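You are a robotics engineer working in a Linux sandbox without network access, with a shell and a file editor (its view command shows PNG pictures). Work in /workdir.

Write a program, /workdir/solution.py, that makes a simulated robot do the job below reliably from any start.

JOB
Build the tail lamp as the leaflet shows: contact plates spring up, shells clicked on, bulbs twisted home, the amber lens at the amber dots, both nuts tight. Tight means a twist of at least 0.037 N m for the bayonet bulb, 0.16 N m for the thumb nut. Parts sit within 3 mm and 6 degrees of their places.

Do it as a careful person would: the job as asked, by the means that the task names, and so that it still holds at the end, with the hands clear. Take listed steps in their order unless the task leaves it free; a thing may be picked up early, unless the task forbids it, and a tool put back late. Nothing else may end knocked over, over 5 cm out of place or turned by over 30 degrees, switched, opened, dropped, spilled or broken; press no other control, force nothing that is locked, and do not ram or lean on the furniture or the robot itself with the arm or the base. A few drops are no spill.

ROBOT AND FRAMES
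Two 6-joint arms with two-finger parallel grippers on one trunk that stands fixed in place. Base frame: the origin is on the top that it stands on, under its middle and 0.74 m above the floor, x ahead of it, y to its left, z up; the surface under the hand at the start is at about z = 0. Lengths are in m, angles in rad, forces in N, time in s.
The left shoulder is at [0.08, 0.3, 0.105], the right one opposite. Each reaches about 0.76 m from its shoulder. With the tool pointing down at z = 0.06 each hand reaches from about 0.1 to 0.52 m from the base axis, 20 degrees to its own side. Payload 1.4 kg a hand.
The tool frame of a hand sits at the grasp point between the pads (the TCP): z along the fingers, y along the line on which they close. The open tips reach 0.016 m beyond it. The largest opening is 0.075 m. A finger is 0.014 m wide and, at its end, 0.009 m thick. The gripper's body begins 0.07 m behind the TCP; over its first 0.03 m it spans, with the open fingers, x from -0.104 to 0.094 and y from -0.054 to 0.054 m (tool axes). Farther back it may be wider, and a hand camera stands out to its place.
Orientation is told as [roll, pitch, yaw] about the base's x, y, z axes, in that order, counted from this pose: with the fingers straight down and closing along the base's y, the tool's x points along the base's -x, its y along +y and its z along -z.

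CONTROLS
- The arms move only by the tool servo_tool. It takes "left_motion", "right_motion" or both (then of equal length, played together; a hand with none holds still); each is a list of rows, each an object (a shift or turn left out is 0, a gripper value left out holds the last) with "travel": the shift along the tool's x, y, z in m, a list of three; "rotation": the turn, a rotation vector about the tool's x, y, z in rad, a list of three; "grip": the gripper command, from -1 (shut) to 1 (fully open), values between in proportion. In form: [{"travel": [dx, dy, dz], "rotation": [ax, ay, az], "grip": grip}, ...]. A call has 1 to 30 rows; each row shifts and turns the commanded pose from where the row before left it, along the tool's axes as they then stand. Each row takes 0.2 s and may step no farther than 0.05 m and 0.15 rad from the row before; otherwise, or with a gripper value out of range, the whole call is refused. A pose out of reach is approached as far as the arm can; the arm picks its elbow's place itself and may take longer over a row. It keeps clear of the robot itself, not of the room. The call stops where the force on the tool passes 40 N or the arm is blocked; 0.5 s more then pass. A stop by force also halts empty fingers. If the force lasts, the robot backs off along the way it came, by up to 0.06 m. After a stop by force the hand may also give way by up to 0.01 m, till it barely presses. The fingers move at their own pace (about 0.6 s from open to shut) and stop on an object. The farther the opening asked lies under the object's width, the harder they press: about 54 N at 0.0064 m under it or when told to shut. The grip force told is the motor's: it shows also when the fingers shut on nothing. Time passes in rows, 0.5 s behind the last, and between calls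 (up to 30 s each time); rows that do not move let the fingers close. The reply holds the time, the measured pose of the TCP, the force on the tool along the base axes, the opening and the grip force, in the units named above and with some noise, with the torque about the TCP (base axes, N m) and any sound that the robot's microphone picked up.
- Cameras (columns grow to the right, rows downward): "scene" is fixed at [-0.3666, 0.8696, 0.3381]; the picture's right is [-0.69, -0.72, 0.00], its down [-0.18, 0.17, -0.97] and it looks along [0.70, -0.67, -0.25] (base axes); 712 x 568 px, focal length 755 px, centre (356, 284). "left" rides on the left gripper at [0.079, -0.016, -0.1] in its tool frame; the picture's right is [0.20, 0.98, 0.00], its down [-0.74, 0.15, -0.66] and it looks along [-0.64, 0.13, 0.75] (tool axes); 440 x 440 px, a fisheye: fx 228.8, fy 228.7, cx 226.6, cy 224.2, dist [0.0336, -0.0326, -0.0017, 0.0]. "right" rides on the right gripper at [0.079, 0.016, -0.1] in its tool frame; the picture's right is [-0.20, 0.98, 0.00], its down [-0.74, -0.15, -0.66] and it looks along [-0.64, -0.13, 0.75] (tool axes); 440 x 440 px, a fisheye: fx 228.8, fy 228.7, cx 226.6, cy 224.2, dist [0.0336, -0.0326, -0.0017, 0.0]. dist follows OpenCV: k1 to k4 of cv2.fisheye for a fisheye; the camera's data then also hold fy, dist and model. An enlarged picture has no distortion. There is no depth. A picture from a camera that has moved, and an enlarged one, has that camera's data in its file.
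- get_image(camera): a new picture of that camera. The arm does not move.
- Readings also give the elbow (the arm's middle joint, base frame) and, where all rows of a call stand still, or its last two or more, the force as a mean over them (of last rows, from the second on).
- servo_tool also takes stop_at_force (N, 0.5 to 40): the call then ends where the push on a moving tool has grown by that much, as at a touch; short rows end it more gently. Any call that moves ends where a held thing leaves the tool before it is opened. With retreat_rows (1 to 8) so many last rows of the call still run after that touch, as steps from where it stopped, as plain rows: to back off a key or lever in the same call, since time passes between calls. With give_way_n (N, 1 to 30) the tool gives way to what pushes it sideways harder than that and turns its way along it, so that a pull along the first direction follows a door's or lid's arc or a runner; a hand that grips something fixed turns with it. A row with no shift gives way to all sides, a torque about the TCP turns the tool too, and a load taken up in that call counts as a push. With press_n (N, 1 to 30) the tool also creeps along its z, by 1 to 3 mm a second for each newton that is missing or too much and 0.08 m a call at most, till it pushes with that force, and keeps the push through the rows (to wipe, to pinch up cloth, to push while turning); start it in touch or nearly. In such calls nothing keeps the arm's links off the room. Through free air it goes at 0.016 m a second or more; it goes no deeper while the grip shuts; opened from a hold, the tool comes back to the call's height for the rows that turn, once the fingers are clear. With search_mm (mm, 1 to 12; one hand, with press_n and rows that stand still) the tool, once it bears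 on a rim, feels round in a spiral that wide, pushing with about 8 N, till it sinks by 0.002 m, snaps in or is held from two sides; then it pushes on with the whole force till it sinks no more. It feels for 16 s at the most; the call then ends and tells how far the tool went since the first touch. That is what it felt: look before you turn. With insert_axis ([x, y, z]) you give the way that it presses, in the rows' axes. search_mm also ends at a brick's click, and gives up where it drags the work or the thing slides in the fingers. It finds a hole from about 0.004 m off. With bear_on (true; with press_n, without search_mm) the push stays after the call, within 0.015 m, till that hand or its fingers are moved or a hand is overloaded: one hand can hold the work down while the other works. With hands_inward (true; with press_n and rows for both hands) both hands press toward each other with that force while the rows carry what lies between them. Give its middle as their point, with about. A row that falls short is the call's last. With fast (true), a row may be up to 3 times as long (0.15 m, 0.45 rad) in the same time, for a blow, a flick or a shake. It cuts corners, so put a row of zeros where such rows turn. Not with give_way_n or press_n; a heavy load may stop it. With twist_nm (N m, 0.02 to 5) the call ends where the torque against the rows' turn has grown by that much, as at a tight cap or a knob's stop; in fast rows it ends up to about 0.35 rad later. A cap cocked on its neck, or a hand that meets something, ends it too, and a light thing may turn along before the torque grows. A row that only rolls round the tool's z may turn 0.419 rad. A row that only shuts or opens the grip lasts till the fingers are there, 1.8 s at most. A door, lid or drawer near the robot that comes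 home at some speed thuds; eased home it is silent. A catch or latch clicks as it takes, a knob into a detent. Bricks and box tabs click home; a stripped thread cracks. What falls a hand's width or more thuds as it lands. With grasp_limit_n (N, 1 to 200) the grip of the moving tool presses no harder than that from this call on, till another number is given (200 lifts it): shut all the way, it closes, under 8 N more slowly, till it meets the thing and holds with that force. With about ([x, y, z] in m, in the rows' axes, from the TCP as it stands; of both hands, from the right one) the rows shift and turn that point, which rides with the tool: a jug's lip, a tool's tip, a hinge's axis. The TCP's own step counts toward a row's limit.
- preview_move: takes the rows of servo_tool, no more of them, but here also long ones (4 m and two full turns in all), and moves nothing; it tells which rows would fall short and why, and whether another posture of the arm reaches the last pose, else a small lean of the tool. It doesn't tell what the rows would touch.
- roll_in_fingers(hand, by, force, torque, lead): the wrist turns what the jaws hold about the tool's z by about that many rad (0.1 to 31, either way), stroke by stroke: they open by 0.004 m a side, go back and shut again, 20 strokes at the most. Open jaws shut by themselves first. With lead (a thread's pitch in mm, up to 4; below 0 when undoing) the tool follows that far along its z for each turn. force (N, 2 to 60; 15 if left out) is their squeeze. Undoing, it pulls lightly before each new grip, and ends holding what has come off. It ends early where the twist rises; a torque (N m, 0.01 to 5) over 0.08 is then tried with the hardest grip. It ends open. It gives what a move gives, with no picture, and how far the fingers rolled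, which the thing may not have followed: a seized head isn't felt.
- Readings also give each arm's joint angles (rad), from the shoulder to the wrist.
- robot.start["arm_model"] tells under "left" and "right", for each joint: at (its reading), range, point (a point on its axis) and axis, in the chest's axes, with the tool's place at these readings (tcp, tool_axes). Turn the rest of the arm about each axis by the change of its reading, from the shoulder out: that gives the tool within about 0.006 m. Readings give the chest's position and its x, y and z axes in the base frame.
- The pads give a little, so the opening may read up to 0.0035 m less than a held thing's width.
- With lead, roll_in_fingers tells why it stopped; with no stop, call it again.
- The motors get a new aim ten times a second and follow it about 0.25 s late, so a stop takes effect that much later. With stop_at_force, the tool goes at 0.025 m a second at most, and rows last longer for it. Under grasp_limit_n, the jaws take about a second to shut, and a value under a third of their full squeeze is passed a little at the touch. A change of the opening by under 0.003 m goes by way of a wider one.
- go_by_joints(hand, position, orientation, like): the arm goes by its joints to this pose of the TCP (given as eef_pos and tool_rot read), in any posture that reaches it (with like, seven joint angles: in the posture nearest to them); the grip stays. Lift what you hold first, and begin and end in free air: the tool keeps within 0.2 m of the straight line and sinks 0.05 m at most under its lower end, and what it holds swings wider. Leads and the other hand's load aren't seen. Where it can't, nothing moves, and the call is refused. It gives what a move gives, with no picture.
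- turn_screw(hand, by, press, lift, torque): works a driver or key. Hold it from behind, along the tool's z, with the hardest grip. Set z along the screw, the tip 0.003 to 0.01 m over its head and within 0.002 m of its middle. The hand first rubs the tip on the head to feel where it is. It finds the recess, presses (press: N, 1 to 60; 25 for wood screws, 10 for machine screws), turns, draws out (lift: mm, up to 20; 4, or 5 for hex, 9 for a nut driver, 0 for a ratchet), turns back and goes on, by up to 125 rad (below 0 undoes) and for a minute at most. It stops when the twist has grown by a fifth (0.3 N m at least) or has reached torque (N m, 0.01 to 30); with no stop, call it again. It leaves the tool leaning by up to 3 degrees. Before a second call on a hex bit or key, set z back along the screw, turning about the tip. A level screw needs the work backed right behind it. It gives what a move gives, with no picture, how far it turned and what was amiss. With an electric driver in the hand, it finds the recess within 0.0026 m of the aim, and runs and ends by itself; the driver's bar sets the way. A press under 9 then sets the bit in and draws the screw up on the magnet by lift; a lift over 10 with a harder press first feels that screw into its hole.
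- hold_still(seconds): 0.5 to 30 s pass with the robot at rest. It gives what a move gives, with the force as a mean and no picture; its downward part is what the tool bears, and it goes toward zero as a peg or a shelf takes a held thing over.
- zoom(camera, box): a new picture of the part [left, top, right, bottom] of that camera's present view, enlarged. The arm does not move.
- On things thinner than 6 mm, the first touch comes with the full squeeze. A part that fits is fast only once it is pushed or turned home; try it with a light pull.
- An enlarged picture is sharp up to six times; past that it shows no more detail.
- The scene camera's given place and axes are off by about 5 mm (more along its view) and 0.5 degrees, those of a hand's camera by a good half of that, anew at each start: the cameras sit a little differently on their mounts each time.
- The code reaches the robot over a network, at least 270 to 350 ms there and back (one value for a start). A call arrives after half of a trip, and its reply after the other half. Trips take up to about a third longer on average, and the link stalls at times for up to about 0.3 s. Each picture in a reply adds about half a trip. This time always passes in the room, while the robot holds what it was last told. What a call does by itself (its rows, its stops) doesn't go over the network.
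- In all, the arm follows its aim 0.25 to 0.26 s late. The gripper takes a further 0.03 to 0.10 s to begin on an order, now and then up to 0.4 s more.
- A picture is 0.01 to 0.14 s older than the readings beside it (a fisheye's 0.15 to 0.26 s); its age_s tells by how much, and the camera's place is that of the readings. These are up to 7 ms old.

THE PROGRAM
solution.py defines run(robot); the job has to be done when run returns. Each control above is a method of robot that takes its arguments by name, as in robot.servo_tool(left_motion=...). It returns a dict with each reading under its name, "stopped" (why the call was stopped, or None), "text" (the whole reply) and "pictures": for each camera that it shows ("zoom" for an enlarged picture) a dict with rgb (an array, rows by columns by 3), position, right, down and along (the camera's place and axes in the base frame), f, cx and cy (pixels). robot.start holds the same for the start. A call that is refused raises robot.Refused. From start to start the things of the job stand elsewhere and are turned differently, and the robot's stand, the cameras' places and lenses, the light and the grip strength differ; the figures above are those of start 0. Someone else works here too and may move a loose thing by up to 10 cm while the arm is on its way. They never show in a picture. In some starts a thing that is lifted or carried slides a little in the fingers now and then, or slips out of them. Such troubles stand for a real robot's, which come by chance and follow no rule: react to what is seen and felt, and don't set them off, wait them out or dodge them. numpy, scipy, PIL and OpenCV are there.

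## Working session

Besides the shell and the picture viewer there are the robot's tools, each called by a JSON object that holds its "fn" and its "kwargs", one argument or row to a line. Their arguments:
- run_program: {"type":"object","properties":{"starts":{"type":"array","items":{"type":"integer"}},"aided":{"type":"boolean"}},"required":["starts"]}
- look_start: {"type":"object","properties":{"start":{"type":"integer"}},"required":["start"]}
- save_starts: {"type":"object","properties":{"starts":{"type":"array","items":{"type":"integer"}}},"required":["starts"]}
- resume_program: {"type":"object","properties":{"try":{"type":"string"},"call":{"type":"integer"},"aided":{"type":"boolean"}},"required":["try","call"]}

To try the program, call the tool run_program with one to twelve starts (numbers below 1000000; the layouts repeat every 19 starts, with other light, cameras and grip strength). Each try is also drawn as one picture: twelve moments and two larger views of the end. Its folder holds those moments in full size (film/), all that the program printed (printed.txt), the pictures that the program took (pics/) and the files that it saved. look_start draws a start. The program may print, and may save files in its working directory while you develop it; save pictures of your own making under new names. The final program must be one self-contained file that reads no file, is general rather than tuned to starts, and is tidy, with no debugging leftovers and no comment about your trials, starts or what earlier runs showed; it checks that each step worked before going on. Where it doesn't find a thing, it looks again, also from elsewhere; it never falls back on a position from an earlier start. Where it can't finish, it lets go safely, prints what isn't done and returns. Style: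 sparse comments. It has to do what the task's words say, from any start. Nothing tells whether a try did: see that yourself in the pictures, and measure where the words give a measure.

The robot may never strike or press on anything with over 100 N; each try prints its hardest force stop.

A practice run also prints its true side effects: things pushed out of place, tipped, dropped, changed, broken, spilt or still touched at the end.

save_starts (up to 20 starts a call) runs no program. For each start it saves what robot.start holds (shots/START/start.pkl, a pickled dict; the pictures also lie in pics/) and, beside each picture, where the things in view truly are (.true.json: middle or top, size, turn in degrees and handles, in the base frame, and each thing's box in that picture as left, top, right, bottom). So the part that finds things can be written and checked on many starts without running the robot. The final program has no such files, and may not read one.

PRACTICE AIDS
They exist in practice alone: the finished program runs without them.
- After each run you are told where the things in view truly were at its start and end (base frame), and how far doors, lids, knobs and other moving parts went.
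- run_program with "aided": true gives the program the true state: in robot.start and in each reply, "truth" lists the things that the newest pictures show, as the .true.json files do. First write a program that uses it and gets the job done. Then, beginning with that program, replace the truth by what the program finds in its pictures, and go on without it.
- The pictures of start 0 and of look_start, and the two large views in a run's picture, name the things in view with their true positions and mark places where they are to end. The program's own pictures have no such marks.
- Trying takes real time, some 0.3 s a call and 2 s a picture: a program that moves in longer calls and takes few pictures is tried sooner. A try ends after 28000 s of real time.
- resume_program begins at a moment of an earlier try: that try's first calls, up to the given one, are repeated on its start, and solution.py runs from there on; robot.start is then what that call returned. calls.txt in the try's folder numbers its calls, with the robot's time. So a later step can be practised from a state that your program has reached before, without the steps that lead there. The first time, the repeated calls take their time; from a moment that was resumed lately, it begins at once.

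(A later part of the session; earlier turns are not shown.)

```bash
cd /workdir; cat src/e_kin.py src/f_belief.py src/g_arm.py
```

```text
# ---------------------------------------------------------------- kinematics

class Linkage:
    """Closed-form kinematics. Joints: swing, shoulder, elbow, wrist pitch, wrist side, roll."""

    def __init__(self, model, chest):
        used = [i for i, (low, high) in enumerate(model["range"]) if high > low]
        points, axes = np.array(model["point"])[used] + chest, np.array(model["axis"])[used]
        tool = Pose(np.array(model["tool_axes"]).T, np.array(model["tcp"]) + chest)
        wrist = points[5] + axes[5] * ((points[4] - points[5]) @ axes[5])
        self.base = flat(points[0])
        self.shoulder = np.array([norm(flat(points[1]) - self.base), points[1][2]])
        self.lengths = norm(np.diff([*points[1:4], wrist], axis=0))
        self.wrist = tool.inv(wrist)
        zero = self.joints(tool.R, tool.p) - np.array(model["at"])[used]
        self.limits = np.array(model["range"])[used] + zero[:, None]
        self.limits[[0, 4, 5]] = np.outer(np.minimum(np.ptp(self.limits[[0, 4, 5]], axis=1) / 2, 2.5), [-1, 1])

    def joints(self, R, p):
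        """Joint angles for tool poses (arrays of them too); not a number where out of reach."""
        w = p + R @ self.wrist - self.base
        swing = np.arctan2(w[..., 1], w[..., 0])
        out = unit(flat(w))
        across, z = np.cross(EZ, out), R[..., 2]
        side = np.arcsin(np.clip((z * across).sum(-1), -1, 1))
        pitch = np.pi - np.arctan2((z * out).sum(-1), -z[..., 2])
        roll = np.arctan2((R[..., 0] * across).sum(-1), (R[..., 1] * across).sum(-1))
        upper, fore, hand = self.lengths
        r = norm(flat(w)) - hand * np.sin(pitch) - self.shoulder[0]
        h = w[..., 2] - hand * np.cos(pitch) - self.shoulder[1]
        cosine = (r * r + h * h - upper ** 2 - fore ** 2) / (2 * upper * fore)
        elbow = np.arccos(np.where(np.abs(cosine) < 1, cosine, np.nan))
        shoulder = np.arctan2(r, h) - np.arctan2(fore * np.sin(elbow), upper + fore * np.cos(elbow))
        return np.stack([swing, shoulder, elbow, pitch - shoulder - elbow, side, roll], -1)

    def chain(self, q):
        """Tool axes and place, and a point on and the axis of each joint."""
        q = np.asarray(q)[..., None]
        out = np.cos(q[..., 0, :]) * EX + np.sin(q[..., 0, :]) * EY
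        across = np.cross(EZ, out)
        points = [self.base + 0 * out, self.base + out * self.shoulder[0] + EZ * self.shoulder[1]]
        for i, length in enumerate(self.lengths):
            pitch = q[..., 1:i + 2, :].sum(-2)
            link = out * np.sin(pitch) + EZ * np.cos(pitch)
            points.append(points[-1] + length * link)
        side, roll = q[..., 4, :], q[..., 5, :]
        x, z = np.cross(across, link), link * np.cos(side) + across * np.sin(side)
        y = np.cross(z, x)
        R = np.stack([x * np.cos(roll) + y * np.sin(roll), y * np.cos(roll) - x * np.sin(roll), z], -1)
        axes = np.stack([EZ + 0 * out, across, across, across, -x, z], -2)
        return R, points[-1] - R @ self.wrist, np.stack(points + points[-1:], -2), axes

    def pose(self, q):
        return Pose(*self.chain(q)[:2])

    def jacobian(self, q):
        _, p, points, axes = self.chain(q)
        return np.vstack([np.cross(axes, p - points).T, axes.T])

    def margin(self, q):
        """How far (rad) the joints are from their ends and the elbow from straight."""
        room = np.minimum(q - self.limits[:, 0], self.limits[:, 1] - q).min(-1)
        return np.nan_to_num(np.minimum(room, (q[..., 2] - 0.3) / 2), nan=-9.0)


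# ---------------------------------------------------------------- calibration

class Calibration:
    """A Kalman filter over the lamp's place and each arm's errors, fed by what the hand cameras see."""
    ARM = dict(offset=[2.2 * DEG] * 6, gain=[0.004] * 6, sag=[0.5 * DEG] * 3, base=[1.5 * MM, 1.5 * MM, 0.7 * MM],
               mount=[3.5 * MM] * 3 + [0.3 * DEG] * 3, play=np.array([0.1, 0.1, 0.1, 0.2, 0.2, 0.25]) * DEG,
               drift=[0.15 * DEG] * 6, flex=[0.3 * MM] * 3 + [0.05 * DEG] * 3)

    def __init__(self, links, mounts):
        self.links, self.mounts = links, mounts
        sigma, self.slots = [0.05, 0.05, 0.3], {}
        for hand, (name, values) in itertools.product(HANDS, self.ARM.items()):
            self.slots[hand, name] = np.arange(len(values)) + len(sigma)
            sigma += list(values)
        self.sigma = np.array(sigma)
        self.x, self.P = np.zeros(len(sigma)), np.diag(self.sigma ** 2)

    def joint_errors(self, hand, q, x):
        part = {name: x[self.slots[hand, name]] for name in self.ARM}
        _, tip, points, _ = self.links[hand].chain(q)
        out = norm(flat(np.concatenate([points[..., 1:4, :], tip[..., None, :]], -2) - points[..., :1, :]))
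        levers = (out[..., 3:] - out[..., :3]) / [0.3, 0.3, 0.15] - [1, 0.8, 0.3]
        errors = part["offset"] + part["play"] + part["drift"] + part["gain"] * (q - [0, 0.3, 1.6, 1.1, 0, 0])
        errors[..., 1:4] += part["sag"] * levers
        return errors

    def tool(self, hand, q, x=None):
        """The true pose of a tool whose joints read q."""
        x = self.x if x is None else x
        pose = self.links[hand].pose(q + self.joint_errors(hand, q, x))
        return pose.shifted(x[self.slots[hand, "base"]]).moved(x[self.slots[hand, "flex"]])

    def joints(self, hand, R, p):
        """The joint readings that put a tool at true poses."""
        flex = self.x[self.slots[hand, "flex"]]
        true = self.links[hand].joints(rot(-flex[3:]) @ R, p - self.x[self.slots[hand, "base"]] - flex[:3])
        return true - self.joint_errors(hand, true - self.joint_errors(hand, true, self.x), self.x)

    def mount(self, hand, x=None):
        return self.mounts[hand].moved((self.x if x is None else x)[self.slots[hand, "mount"]])

    def camera(self, hand, q, x=None):
        return self.tool(hand, q, x) @ self.mount(hand, x)

    def lamp(self, x=None):
        x = self.x if x is None else x
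        return Pose(rot(EZ * x[2]), flat(x[:3]))

    def forget(self, hand, travel):
        """Lets the errors that depend on posture and load fade as the joints travel."""
        for name, keep in (("play", np.exp(-travel / (2 * DEG))), ("drift", np.exp(-travel.max() / (40 * DEG))),
                           ("flex", np.exp(-travel.max() / (5 * DEG)))):
            i = self.slots[hand, name]
            keep = np.minimum(np.broadcast_to(keep, len(i)), 0.97)
            self.x[i] *= keep
            self.P[i] *= keep[:, None]
            self.P[:, i] *= keep
            self.P[i, i] += (1 - keep ** 2) * self.sigma[i] ** 2

    def slopes(self, hand, q, thing):
        """How a thing's pose, a function of the state, would seem to move in the hand's camera."""
        camera, pose = self.camera(hand, q), thing(self.x)
        H = np.zeros((6, len(self.x)))
        for i in np.concatenate([range(3)] + [self.slots[hand, name] for name in self.ARM]):
            x = self.x + 1e-6 * (np.arange(len(self.x)) == i)
            H[:, i] = (camera @ self.camera(hand, q, x).inv @ thing(x)).minus(pose) * 1e6
        return H

    def doubt(self, H):
        return H @ self.P @ H.T + np.linalg.inv(spread(0.15 * MM, 0.05 * DEG))

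    def absorb(self, H, change, info):
        """Takes in a fit that moved by change from its prior doubt(H) on the information info."""
        prior = np.linalg.inv(self.doubt(H))
        gain = self.P @ H.T @ prior
        self.x += gain @ change
        self.P -= gain @ (self.doubt(H) - np.linalg.inv(prior + info)) @ gain.T


# ---------------------------------------------------------------- one arm

class Failed(Exception):
    """A step that did not work out."""


# How far each joint trails its command, and a dying shake in units of that.
FRICTION = np.radians([0.3, 0.5, -0.6, 1.1, 0.7, 1.2])
SHAKE = (1.1, 1.1, 1, 1, 0.9, 0.7, 0.4)
STIFFNESS = 2300.0


def hull(opening):
    """Points on the fingers, the gripper's body and its camera, in the tool frame."""
    finger = [(7, 0, 16), (-7, 0, 16), (7, 9, 16), (-7, 9, 16), (7, 9, 2), (-15, 5, 2), (7, 10, -14), (-27, 4, -14),
              (7, 14, -30), (-39, 4, -30), (-15, 10, -30), (7, 26, -50), (-55, 4, -45), (-25, 16, -48),
              (7, 40, -62), (-90, 4, -62), (-45, 24, -62)]
    side = np.vstack([np.array(finger) * MM + EY * opening / 2,
                      block((-100, 0, -100), (9, 54, -70)), block((60, 0, -130), (100, 22, -102))])
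    return np.vstack([side, side * [1, -1, 1]])


def between(a, b, count):
    step = b.minus(a)
    return [a.moved(step * (i + 1) / count) for i in range(count)]


def read_pose(reply, hand):
    return Pose(Rotation.from_euler("xyz", reply[hand + "_tool_rot"]).as_matrix() @ TOOL_DOWN, reply[hand + "_eef_pos"])


class Arm:
    """Moves and looks in true coordinates. read and aim are the tool's pose as the motors tell it and are told it."""

    def __init__(self, cell, hand, start):
        self.cell, self.hand, self.belief = cell, hand, cell.belief
        self.link = self.belief.links[hand]
        self.read = self.aim = read_pose(start, hand)
        self.q = self.link.joints(self.read.R, self.read.p)
        self.lens = View(start["pictures"][hand])
        self.held = self.grasp = self.table = None
        self.parked = False
        self.update(start)

    def update(self, reply):
        if self.hand + "_eef_pos" in reply:
            self.opening, self.force = reply[self.hand + "_grip_width"], np.array(reply[self.hand + "_wrist_force"])
            self.torque = np.array(reply[self.hand + "_ft_torque"])
            self.is_at(read_pose(reply, self.hand))

    def is_at(self, read):
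        q = self.link.joints(read.R, read.p)
        if np.isfinite(q).all():
            if np.abs(q - self.q).max() > 0.1 * DEG:
                self.belief.forget(self.hand, np.abs(q - self.q))
            self.read, self.q = read, q

    @property
    def tool(self):
        return self.belief.tool(self.hand, self.q)

    def joints(self, R, p):
        return self.belief.joints(self.hand, R, p)

    def as_read(self, pose):
        q = self.joints(pose.R, pose.p)
        if not np.isfinite(q).all():
            raise Failed("a pose is out of reach")
        return self.link.pose(q)

    def body(self):
        """Points on the gripper and on what it holds, in the tool frame."""
        load = [self.grasp(solid) for solid in self.held.model.solids()] if self.held else []
        return np.vstack([hull(self.opening)] + [points[::3] for points in load])

    # Moving

    def play(self, aims, grip=None, **options):
        """Commands a series of poses as read."""
        rows = []
        for a, b in zip([self.aim] + aims, aims):
            step = a.inv @ b
            count = int(max(norm(step.p) / 0.049, norm(unrot(step.R)) / 0.148)) + 1
            parts = [a] + between(a, b, count)
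            steps = [c.inv @ d for c, d in zip(parts, parts[1:])]
            rows += [{"travel": s.p.tolist(), "rotation": unrot(s.R).tolist()} for s in steps]
        if grip is not None:
            rows[0]["grip"] = float(np.clip(2 * grip / OPENING - 1, -1, 1))
        for i in range(0, len(rows), 30):
            reply = self.cell.call("servo_tool", **{self.hand + "_motion": rows[i:i + 30]}, **options)
            if reply["stopped"] or "out of reach" in reply["text"]:
                self.aim = self.read
                raise Failed(f"the {self.hand} hand did not get where it was sent")
        self.aim = aims[-1]

    def grip(self, opening, **options):
        self.play([self.aim], opening, **options)

    def line(self, goal, step=0.02, shake=(), **options):
        """Straight to a pose, keeping the command's lead on the tool. A shake keeps the joints from sticking."""
        change = self.as_read(goal).minus(self.read)
        count = int(max(norm(change[:3]) / step, norm(change[3:]) / (4 * step))) + 1
        aims = between(self.aim, self.aim.moved(change), count)
        if len(shake):
            sizes = np.r_[[shake[0]] * (count - 1), shake]
            sizes[::2] *= -1
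            aims += aims[-1:] * (len(shake) - 1)
            shaken = [self.link.joints(aim.R, aim.p) + size * FRICTION for aim, size in zip(aims, sizes)]
            aims = [self.link.pose(q) if self.link.margin(q) > 0 else aim for q, aim in zip(shaken, aims)] + aims[-1:]
        self.play(aims, **options)

    def settle(self, goal, within=0.7 * MM, tries=3):
        for gain in (1.0, 0.7, 0.6, 0.6)[:tries]:
            error = goal.minus(self.tool)
            if norm(error[:2]) < within and abs(error[2]) < 1.5 * within and norm(error[3:]) < within / 0.06:
                break
            self.line(self.tool.moved(gain * error), shake=SHAKE)

    def press(self, force, rows=8):
        """Creeps straight down till the hand bears on something with a force."""
        before = self.read
        self.play([self.aim] * rows, press_n=force, insert_axis=(-self.tool.R[2]).tolist())
        self.aim = self.aim.shifted(self.read.p - before.p)
        self.aim.p[2] = self.read.p[2] - self.force[2] / STIFFNESS

    def relax(self):
        """Takes the push off what the hand touches."""
        self.play([self.aim.shifted(self.force / STIFFNESS * [0.5, 0.5, 1])] * 2)

    def raised(self, pose, height, body):
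        """Joints that hold the body above a height over this pose, leaning outward as far as the wrist needs."""
        across = np.cross(EZ, unit(flat(pose.p - self.link.base)))
        R = rot(-across * np.arange(0, 75, 1.5)[:, None] * DEG) @ pose.R
        lowest = (R[:, 2] @ body.T).min(1) + pose.p[2]
        q = self.joints(R, pose.p + EZ * np.maximum(height - lowest, 0)[:, None])
        margin = self.link.margin(q)
        return q[np.argmax(np.minimum(margin, 2 * DEG))]

    def route(self, goal, height, body, drawn_in):
        def climb(pose):
            lowest = pose(body)[:, 2].min()
            return [self.raised(pose, h, body) for h in np.r_[np.arange(lowest, height, 0.012), height]]
        up, down = climb(self.tool), climb(goal)
        over = np.linspace(up[-1], down[-1], int(np.nan_to_num(np.abs(down[-1] - up[-1]).max()) / (3 * DEG)) + 6)
        share = np.minimum(2 * np.sin(np.linspace(0, np.pi, len(over))), 1)[:, None] * drawn_in
        over[:, 1:4] += share * (np.radians([10, 90, 75]) - over[:, 1:4])
        return np.array(up + [self.raised(self.belief.tool(self.hand, q), height, body) for q in over] + down[::-1])

    def travel(self, goal, grip=None):
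        """Up, over and down to a pose, on the lowest way that clears everything."""
        body, room = self.body(), self.cell.room(self.held)
        routes = []
        for height, drawn_in in itertools.product((0.075, 0.1, 0.13, 0.17), (0, 0.8)):
            path = self.route(goal, height, body, drawn_in)
            if np.isfinite(path).all():
                gaps = room.gaps(np.array([self.belief.tool(self.hand, q)(body) for q in path])).min(1)
                gaps = np.minimum(gaps, room.wrist_gaps(self.link, path))
                routes.append((min(gaps.min() - min(gaps[0], gaps[-1], 0.015), -2 * MM), -height, -drawn_in, path))
                if routes[-1][0] >= -2 * MM:
                    break
        if not routes:
            raise Failed("no way to a pose")
        self.follow(max(routes, key=lambda r: r[:3])[3], grip)

    def follow(self, path, grip=None):
        poses = [self.link.pose(q) for q in path]
        steps = np.array([b.minus(a) for a, b in zip(poses, poses[1:])])
        pace = 0.03 if self.held else 0.04
        rows = np.r_[0, np.cumsum(np.maximum(norm(steps[:, :3]) / pace, norm(steps[:, 3:]) / 0.135) + 1e-6)]
        count = int(rows[-1]) + 3
        marks = np.cumsum(np.minimum(np.minimum(np.arange(count), np.arange(count)[::-1]) + 1, 2))
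        at = marks / marks[-1] * rows[-1]
        aims = [self.link.pose(q) for q in np.column_stack([np.interp(at, rows, joint) for joint in path.T])]
        self.play(aims, grip)
        self.aim = self.aim.moved(0.3 * self.read.minus(self.aim))

    # Looking

    def view(self, picture):
        view = View(picture)
        self.is_at(view.told @ self.belief.mounts[self.hand].inv)
        view.q, view.hand, view.opening = self.q, self.hand, self.opening
        view.pose = self.belief.camera(self.hand, self.q)
        return view

    def look(self):
        return self.view(self.cell.call("get_image", camera=self.hand)["pictures"][self.hand])

    def zoom(self, points, margin=8 * MM):
        self.lens.pose = self.belief.camera(self.hand, self.q)
        u = self.lens.pixels(points)
        half = max(np.ptp(u, axis=0).max() / 2 + margin * self.lens.scale(points.mean(0)), self.lens.size[0] / 12)
        half = min(half, self.lens.size.min() / 2)
        middle = np.clip((u.min(0) + u.max(0)) / 2, half, self.lens.size - half)
        box = np.round(np.r_[middle - half, middle + half]).astype(int).tolist()
        return self.view(self.cell.call("zoom", camera=self.hand, box=box)["pictures"]["zoom"])

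    def unblocked(self, view, but=None):
        """A view from where the camera is now believed to be, without the gripper and the things other than but."""
        tool = self.belief.tool(self.hand, view.q)
        view.pose = tool @ self.belief.mount(self.hand)
        solids = [tool(solid) for solid in Fingers(view.opening).solids()]
        for thing in self.cell.things:
            pose = tool @ self.grasp if thing is self.held else thing.pose
            if thing is not but and (but is None or norm(pose.p - view.pose.p) < norm(but.pose.p - view.pose.p) - 0.02):
                solids += [pose(solid) for solid in thing.model.solids()]
        return view.behind(solids)

    def calibrate(self, view, model, thing, least):
        """Fits a thing whose pose follows from the filter's state, and lets the filter learn from it."""
        H = self.belief.slopes(self.hand, view.q, thing)
        pose, doubt = thing(self.belief.x), self.belief.doubt(H)
        sigma = np.sqrt(np.diag(doubt))
        fit = locate(view, model, pose, np.linalg.inv(doubt), np.clip(3.5 * sigma[:3].max(), 4 * MM, 0.07),
                     2 * sigma[2], min(2.5 * sigma[5], 10 * DEG))
        good = fit.share > 0.55 and fit.count > least
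        if good:
            self.belief.absorb(H, fit.pose.minus(pose), fit.info)
        return good

    def sight_lamp(self, view=None):
        return self.calibrate(self.unblocked(view or self.look()), LAMP, self.belief.lamp, 50)

    def sight_fingers(self, view):
        view.pose = self.belief.camera(self.hand, view.q)
        return self.calibrate(view, Fingers(view.opening), lambda x: self.belief.tool(self.hand, view.q, x), 70)
```

```bash
cd /workdir; cat src/h_plan.py src/i_cell.py src/k_job.py
```

```text
# ---------------------------------------------------------------- planning

class Room:
    """Distances to all that stands on the table, from a map of heights."""
    CELL, LEVEL, CORNER, SHAPE = 3 * MM, 5 * MM, np.array([-0.15, -0.96]), (640, 320)

    def __init__(self, heights):
        layers, blocked, above = [], None, np.float32(1)
        for level in np.arange(0, 0.15, self.LEVEL):
            free = np.uint8(heights <= level + MM)
            if blocked is None or (free != blocked).any():
                blocked, distance = free, cv2.distanceTransform(free, cv2.DIST_L2, 5) * self.CELL
            above = np.minimum(distance, above + self.LEVEL)
            layers.append(above)
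        self.field = np.array(layers) - self.CELL / 2
        self.near = cv2.dilate(heights, np.ones((29, 29)))

    @classmethod
    def cells(cls, points):
        return (points[..., :2] - cls.CORNER) / cls.CELL

    @classmethod
    def index(cls, points):
        i = np.clip(np.nan_to_num(np.round(cls.cells(points))), 0, np.array(cls.SHAPE[::-1]) - 1).astype(int)
        return i[..., 1], i[..., 0]

    @classmethod
    def under(cls, corners):
        mask = np.zeros(cls.SHAPE, np.uint8)
        return cv2.fillConvexPoly(mask, cv2.convexHull(np.int32(np.round(cls.cells(corners) * 8))), 1, shift=3) > 0

    @classmethod
    def add(cls, heights, corners):
        np.maximum(heights, corners[:, 2].max(), out=heights, where=cls.under(corners))

    def gaps(self, points):
        level = np.clip(np.nan_to_num(points[..., 2]) / self.LEVEL, 0, len(self.field) - 1).astype(int)
        return self.field[(level, *self.index(points))]

    def wrist_gaps(self, link, q):
        """How far the wrist's motors are above what stands near them."""
        _, _, points, axes = link.chain(q)
        motors = np.stack([points[..., 3, :], points[..., 4, :], points[..., 4, :] + 0.06 * axes[..., 4, :]], -2)
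        return (motors[..., 2] - 0.045 - self.near[self.index(motors)]).min(-1)


def strain(arm, room, tools, opening, lift):
    """The costs of tool poses that are reached from lift above: infinite where out of reach or in something's way."""
    cost = np.full(tools.p.shape[:-1], np.inf)
    corners = hull(opening)
    tips = corners[:, 2] > 0
    floor = tools.R[..., 2, :] @ corners.T + tools.p[..., 2:] - 5 * MM * ~tips
    left = (floor.min(-1) > 0) & (tools.z[..., 2] < -0.4)
    low, high = (arm.joints(tools.R[left], tools.p[left] + EZ * up) for up in (0, lift))
    margin = np.minimum(arm.link.margin(low), arm.link.margin(high))
    reached = margin > 2 * DEG
    left[left], q, margin = reached, low[reached], margin[reached]
    points = corners @ tools.R[left].transpose(0, 2, 1) + tools.p[left][:, None]
    gap = np.minimum(room.gaps(points) - 2 * MM * ~tips, np.where(tips, 1, floor[left] + 3 * MM)).min(1)
    cost[left] = (3 * np.exp(-margin / (4 * DEG)) + 4 * np.exp(-gap / (4 * MM)) + 0.05 * q[:, 5] ** 2
                  + np.where((gap > 1 * MM) & (room.wrist_gaps(arm.link, q) > 0), 0, np.inf))
    return cost


def opened(grasp, slack=10 * MM):
    return min(grasp.width + slack, OPENING)


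def best_pick(arm, room, thing, grasp):
    """The cheapest way to take a thing with one of a grasp's spins: cost, tool pose in its frame, and opening."""
    spins = turns(grasp.spins if thing.upright else min(grasp.spins, 2)) @ grasp.pose
    tools = thing.pose @ spins
    doubts = sum(3 * np.exp(((tools.R * R).sum((1, 2)) - 3) / 0.15) for hand, R in thing.tried if hand == arm.hand)
    options = []
    for slack, extra in ((22 * MM, 0), (11 * MM, 0.7)):
        costs = strain(arm, room, tools, opened(grasp, slack), 0.02) + extra + doubts
        options.append((costs.min(), spins[np.argmin(costs)], opened(grasp, slack)))
    return min(options, key=lambda option: option[0])


def longest_stroke(arm, room, seat, grasp):
    """For turning a part clockwise on its seat: the cost, the part's pose to begin at and the angle."""
    goals = seat @ turns(48)[::-1]
    tools = goals @ grasp.pose
    costs = strain(arm, room, tools, opened(grasp, 8 * MM), 0.02)
    order = np.argsort(np.nan_to_num(arm.joints(tools.R, tools.p)[:, 5], nan=9))
    runs = []
    for start in order[costs[order] < 5]:
        fine = np.roll(costs < 5, -start)
        runs.append((np.argmin(fine), start))
    count, start = max(runs, default=(0, 0))
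    stroke = (count - 1) * 2 * np.pi / 48
    return (costs[start] / 3 + (2 / stroke) ** 2 if stroke > 0.5 else np.inf), goals[start], stroke


def best_end(arm, room, kind, seat, grasp):
    """The cheapest way to hold a part on its seat: the cost and the part's pose."""
    if kind.twist:
        return longest_stroke(arm, room, seat, grasp)[:2] if grasp is kind.grasps[0] else (np.inf, seat)
    if not any(grasp is other for other in kind.grasps):
        return np.inf, seat
    goals = seat @ turns(2 if kind is FRAME else 24)
    costs = strain(arm, room, goals @ grasp.pose, opened(grasp), kind.entry - kind.rest + 6 * MM)
    return costs.min(), goals[np.argmin(costs)]


def ways_to_lie(thing):
    """Poses to let a thing go in, each with the number of the pose it comes to rest in and a cost."""
    ways = [(np.eye(3), 0, 0.0)]
    if not thing.upright:
        heading = unit(flat(thing.pose.R[:, 1 if abs(thing.pose.R[2, 1]) < 0.7 else 0]))
        ways.append((np.array([heading, np.cross(EZ, heading), EZ]) @ thing.pose.R, 1, 0.0))
        if thing.kind is CONTACT:
            ways += [(rot(axis * k * a * DEG), 0, (a / 45) ** 4) for axis in (EX, EY) for k in (-1, 1) for a in (20, 45, 54, 62)]
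        elif thing.pose.z[2] < -0.7:
            ways.append((rot(EY * thing.kind.lying * DEG), 2, 0.0))
    Rs, ends, costs = zip(*ways)
    return stack([resting(thing.model, R) for R in Rs]), np.array(ends), np.array(costs)


# hold: the tool's pose in the part's frame; goal: the part's pose when it is let go, on its seat if final.
Move = namedtuple("Move", "cost arm grasp hold opening goal final")


def plan(arms, room, thing, seat, spots):
    """The first move of the cheapest way to the seat; on the way the part may be put down at some of the spots."""
    kind = thing.kind
    options = [(arm, grasp) for arm in arms for grasp in kind.grasps + ([] if thing.upright else kind.side_grasps)]
    picks = [best_pick(arm, room, thing, grasp) for arm, grasp in options]
    ends = [best_end(arm, room, kind, seat, grasp) for arm, grasp in options]
    own = np.array([grasp.cost for _, grasp in options])
    to_take, to_end = np.array([pick[0] for pick in picks]) + own, np.array([end[0] for end in ends])
    best = np.argmin(to_take + to_end)
    moves = [Move(to_take[best] + to_end[best], *options[best], *picks[best][1:], ends[best][1], True)]
    if moves[0].cost < 5 or len(spots) == 0:
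        return moves[0]

    ways, lands, extra = ways_to_lie(thing)
    places = stack([Pose(p=spot) for spot in spots])[:, None] @ turns(18) @ ways[:, None, None]
    handling = np.array([strain(arm, room, places @ grasp.pose, opened(grasp), 0.02) for arm, grasp in options])
    detour = 4 + 3 * (norm(spots - thing.middle) + norm(spots - seat.p) - norm(thing.middle - seat.p))
    to_go = to_end
    for _ in range(3):
        onward = (handling + (own + to_go)[:, None, None, None]).min(0)
        if kind.lying:
            level = np.abs(ways.z[:, 2]) > 0.9
            onward[level] = onward[level].min(-1, keepdims=True)
        total = (handling + onward[lands] + extra[:, None, None] + detour[:, None]).reshape(len(options), -1)
        to_go = np.minimum(to_end, total.min(1))
    best = np.argmin(to_take + total.min(1))
    goal = places[np.unravel_index(np.argmin(total[best]), places.p.shape[:-1])]
    moves.append(Move(to_take[best] + total[best].min(), *options[best], *picks[best][1:], goal, False))
    return min(moves, key=lambda move: move.cost)


# ---------------------------------------------------------------- the robot and its table

GROUND = np.dstack([Room.CORNER + np.dstack(np.meshgrid(*map(np.arange, Room.SHAPE[::-1]))) * Room.CELL, np.zeros(Room.SHAPE)])


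class Cell:
    def __init__(self, robot):
        start = robot.start
        links = {hand: Linkage(start["arm_model"][hand], np.array(start["chest position"])) for hand in HANDS}
        mounts = {hand: read_pose(start, hand).inv @ View(start["pictures"][hand]).told for hand in HANDS}
        self.robot, self.belief, self.things, self.sounds = robot, Calibration(links, mounts), [], []
        self.arms = [Arm(self, hand, start) for hand in HANDS]
        self.fixtures, self.bare = np.zeros(Room.SHAPE, np.float32), np.zeros(Room.SHAPE, bool)
        self.robot_parts = [spokes(16) * 0.065 + EZ * 0.04, spokes(16) * 0.04 + EZ]
        self.robot_parts += [link.base + spokes(16) * 0.055 + EZ * 0.16 for link in links.values()]

    def call(self, name, **arguments):
        reply = getattr(self.robot, name)(**arguments)
        self.sounds += re.findall(r"\b(snap|pop|crack)\b", " ".join(re.findall(r"heard: (.*)", reply["text"])))
        for arm in self.arms:
            arm.update(reply)
        return reply

    def span(self):
        """The range of y that the arms keep to: their own places and the work round the jig."""
        return min(self.belief.lamp().p[1] - 0.62, -0.45), max(self.belief.lamp().p[1] + 0.65, 0.45)

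    def room(self, without=None):
        heights, lamp = self.fixtures.copy(), self.belief.lamp()
        if without is not None:
            heights[Room.under(without.middle + spokes(12) * min(without.model.radius + 6 * MM, 0.04)) & (heights < 0.02)] = 0
        low, high = self.span()
        heights[(GROUND[..., 1] < low) | (GROUND[..., 1] > high + 0.1)] = 1
        solids = [lamp(block((-52, -165, 0), (52, 165, 16)))] + [lamp(block((-3, y - 3, 0), (3, y + 3, 37))) for y in STUDS]
        for thing in self.things:
            if thing is not without:
                solids += [thing.pose(solid) for solid in thing.model.solids()]
        for corners in solids + self.robot_parts:
            Room.add(heights, corners)
        return Room(heights)

    def seat(self, kind, y):
        return self.belief.lamp() @ Pose(p=[0, y * MM, kind.rest])

    def spots(self, room, thing):
        """Free places on the table where a part can be put down, spread out from it to the lamp and beyond."""
        if thing.kind is FRAME:
            return np.zeros((0, 3))
        free = np.minimum(cv2.distanceTransform(np.uint8(self.bare), cv2.DIST_L2, 5) * Room.CELL, room.field[0])
        reach = np.min([norm(GROUND - arm.link.base) for arm in self.arms], 0)
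        worth = np.minimum(free - thing.model.radius, 0.045) * (reach > 0.19) * (reach < 0.5) * (GROUND[..., 0] > 0.12)
        worth -= 0.03 * np.minimum(norm(GROUND - thing.middle), norm(GROUND - self.belief.lamp().p)) * (worth > 0)
        spots = []
        while worth.max() > 0.012 and len(spots) < (40 if thing.upright else 14):
            spots.append(GROUND.reshape(-1, 3)[worth.argmax()])
            worth[norm(GROUND - spots[-1]) < (0.04 if thing.upright else 0.08)] = 0
        return np.array(spots).reshape(-1, 3)

    def viewpoint(self, target, distance, used=()):
        """An arm and a pose with a clear view of a point, from another side than the camera places used."""
        room, choices = self.room(), []
        for arm in self.arms:
            out = unit(flat(target - arm.link.base))
            tools, costs = [], []
            for turn, lean, ahead in itertools.product(range(-105, 106, 35), range(-20, 61, 10), (0.0, 0.4)):
                R = rot(EZ * np.arctan2(out[1], out[0])) @ rot(-EY * lean * DEG) @ rot(EZ * turn * DEG) @ TOOL_DOWN
                tool = Pose(R, target - R @ unit([0.2 - ahead, 0, 1]) * distance)
                sight = target - tool(self.belief.mounts[arm.hand].p)
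                repeat = sum(4 * np.exp(-(angle(sight, target - place) / 0.5) ** 2) for place in used)
                tools.append(tool)
                costs.append(((angle(sight, -EZ) - 0.55) / 0.3) ** 2 + (turn / 90) ** 2 + ahead + repeat
                             + 100 * max(0.08 - tool.p[2], 0) + 3 * norm(flat(target - arm.link.base)) + 0.3 * arm.parked)
            costs = costs + strain(arm, room, stack(tools), OPENING, 0)
            choices.append((costs.min(), arm, tools[np.argmin(costs)]))
        cost, arm, tool = min(choices, key=lambda choice: choice[0])
        if np.isinf(cost):
            raise Failed("a place cannot be looked at")
        return arm, tool

    def park(self, arm):
        """Folds an arm up, swung as far from the other one as there is room."""
        side, (low, high) = np.sign(arm.link.base[1]), self.span()
        room = min(arm.link.base[1] - low if side < 0 else high - arm.link.base[1], 0.4)
        swing = np.arcsin(np.clip((room - 0.1) / 0.3, 0, 0.95))
        arm.travel(self.belief.tool(arm.hand, np.r_[side * swing, np.radians([-10, 99, 90, 0, 0])]), OPENING)
        arm.parked = True

    def engage(self, arm):
        """Makes way for an arm."""
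        for other in self.arms:
            if other is not arm and not other.parked:
                self.park(other)
        arm.parked = False


# ---------------------------------------------------------------- handling parts

def sight_thing(arm, thing, across):
    """Looks closely at a thing that lies where it is believed, give or take across, and corrects its pose."""
    view = arm.unblocked(arm.zoom(thing.points, across + 4 * MM), thing)
    doubt = arm.belief.doubt(arm.belief.slopes(arm.hand, view.q, lambda x: thing.pose))
    doubt += np.diag([across, across, 1 * MM, 0.5 * DEG, 0.5 * DEG, 1 * DEG if isinstance(thing.model, Round) else 8 * DEG]) ** 2
    fit = locate(view, thing.model, thing.pose, np.linalg.inv(doubt), across, 2 * np.sqrt(doubt[2, 2]))
    if fit.share > 0.45:
        thing.pose = fit.pose
    return fit.share > 0.45


def sight_held(arm, across=4 * MM):
    """Measures how the held thing sits in the fingers."""
    thing = arm.held
    thing.pose = arm.tool @ arm.grasp
    view = arm.zoom(thing.points, across + 4 * MM)
    view, tool = arm.unblocked(view, thing), arm.belief.tool(arm.hand, view.q)
    prior = in_axes(tool.R, spread([across, 1 * MM, across], [2 * DEG, 5 * DEG, 2 * DEG]))
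    fit = locate(view, thing.model, tool @ arm.grasp, prior, across, across)
    if fit.share > 0.4:
        arm.grasp, thing.pose = tool.inv @ fit.pose, fit.pose
    return fit.share > 0.4


def above(arm, tool, height):
    """The pose over a tool pose at which the hand and its load are at a height."""
    return arm.belief.tool(arm.hand, arm.raised(tool, height, arm.body()))


def take(thing, move):
    arm = move.arm
    arm.travel(above(arm, thing.pose @ move.grasp.pose, thing.points[:, 2].max() + 0.02), move.opening)
    if not sight_thing(arm, thing, 12 * MM):
        raise Failed(f"the {thing.kind.name} is not where it was")
    tool = thing.pose @ move.grasp.pose
    arm.line(tool.shifted(EZ * 8 * MM))
    sight_thing(arm, thing, 3 * MM)
    tool = thing.pose @ move.grasp.pose
    arm.line(tool.shifted(EZ * 2 * MM), 4 * MM)
    arm.settle(tool, 1.2 * MM, 3)
    arm.grip(0, grasp_limit_n=thing.kind.squeeze)
    arm.held, arm.grasp = thing, move.grasp.pose.inv
    arm.line(arm.tool.shifted(EZ * 0.02), 8 * MM)
    if not sight_held(arm):
        raise Failed(f"the {thing.kind.name} is not in the hand")


def align(arm, seat, height):
    """The tool pose that holds the part upright over its seat, turned as it is now."""
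    now = arm.tool @ arm.grasp
    R = seat.R if arm.held.kind is FRAME and seat.R[:, 1] @ now.R[:, 1] > 0 else turn_onto(now.z, seat.z) @ now.R
    if arm.held.kind is FRAME and seat.R[:, 1] @ now.R[:, 1] < 0:
        R = seat.R @ rot(EZ * np.pi)
    return Pose(R, seat.p + EZ * height) @ arm.grasp.inv
```

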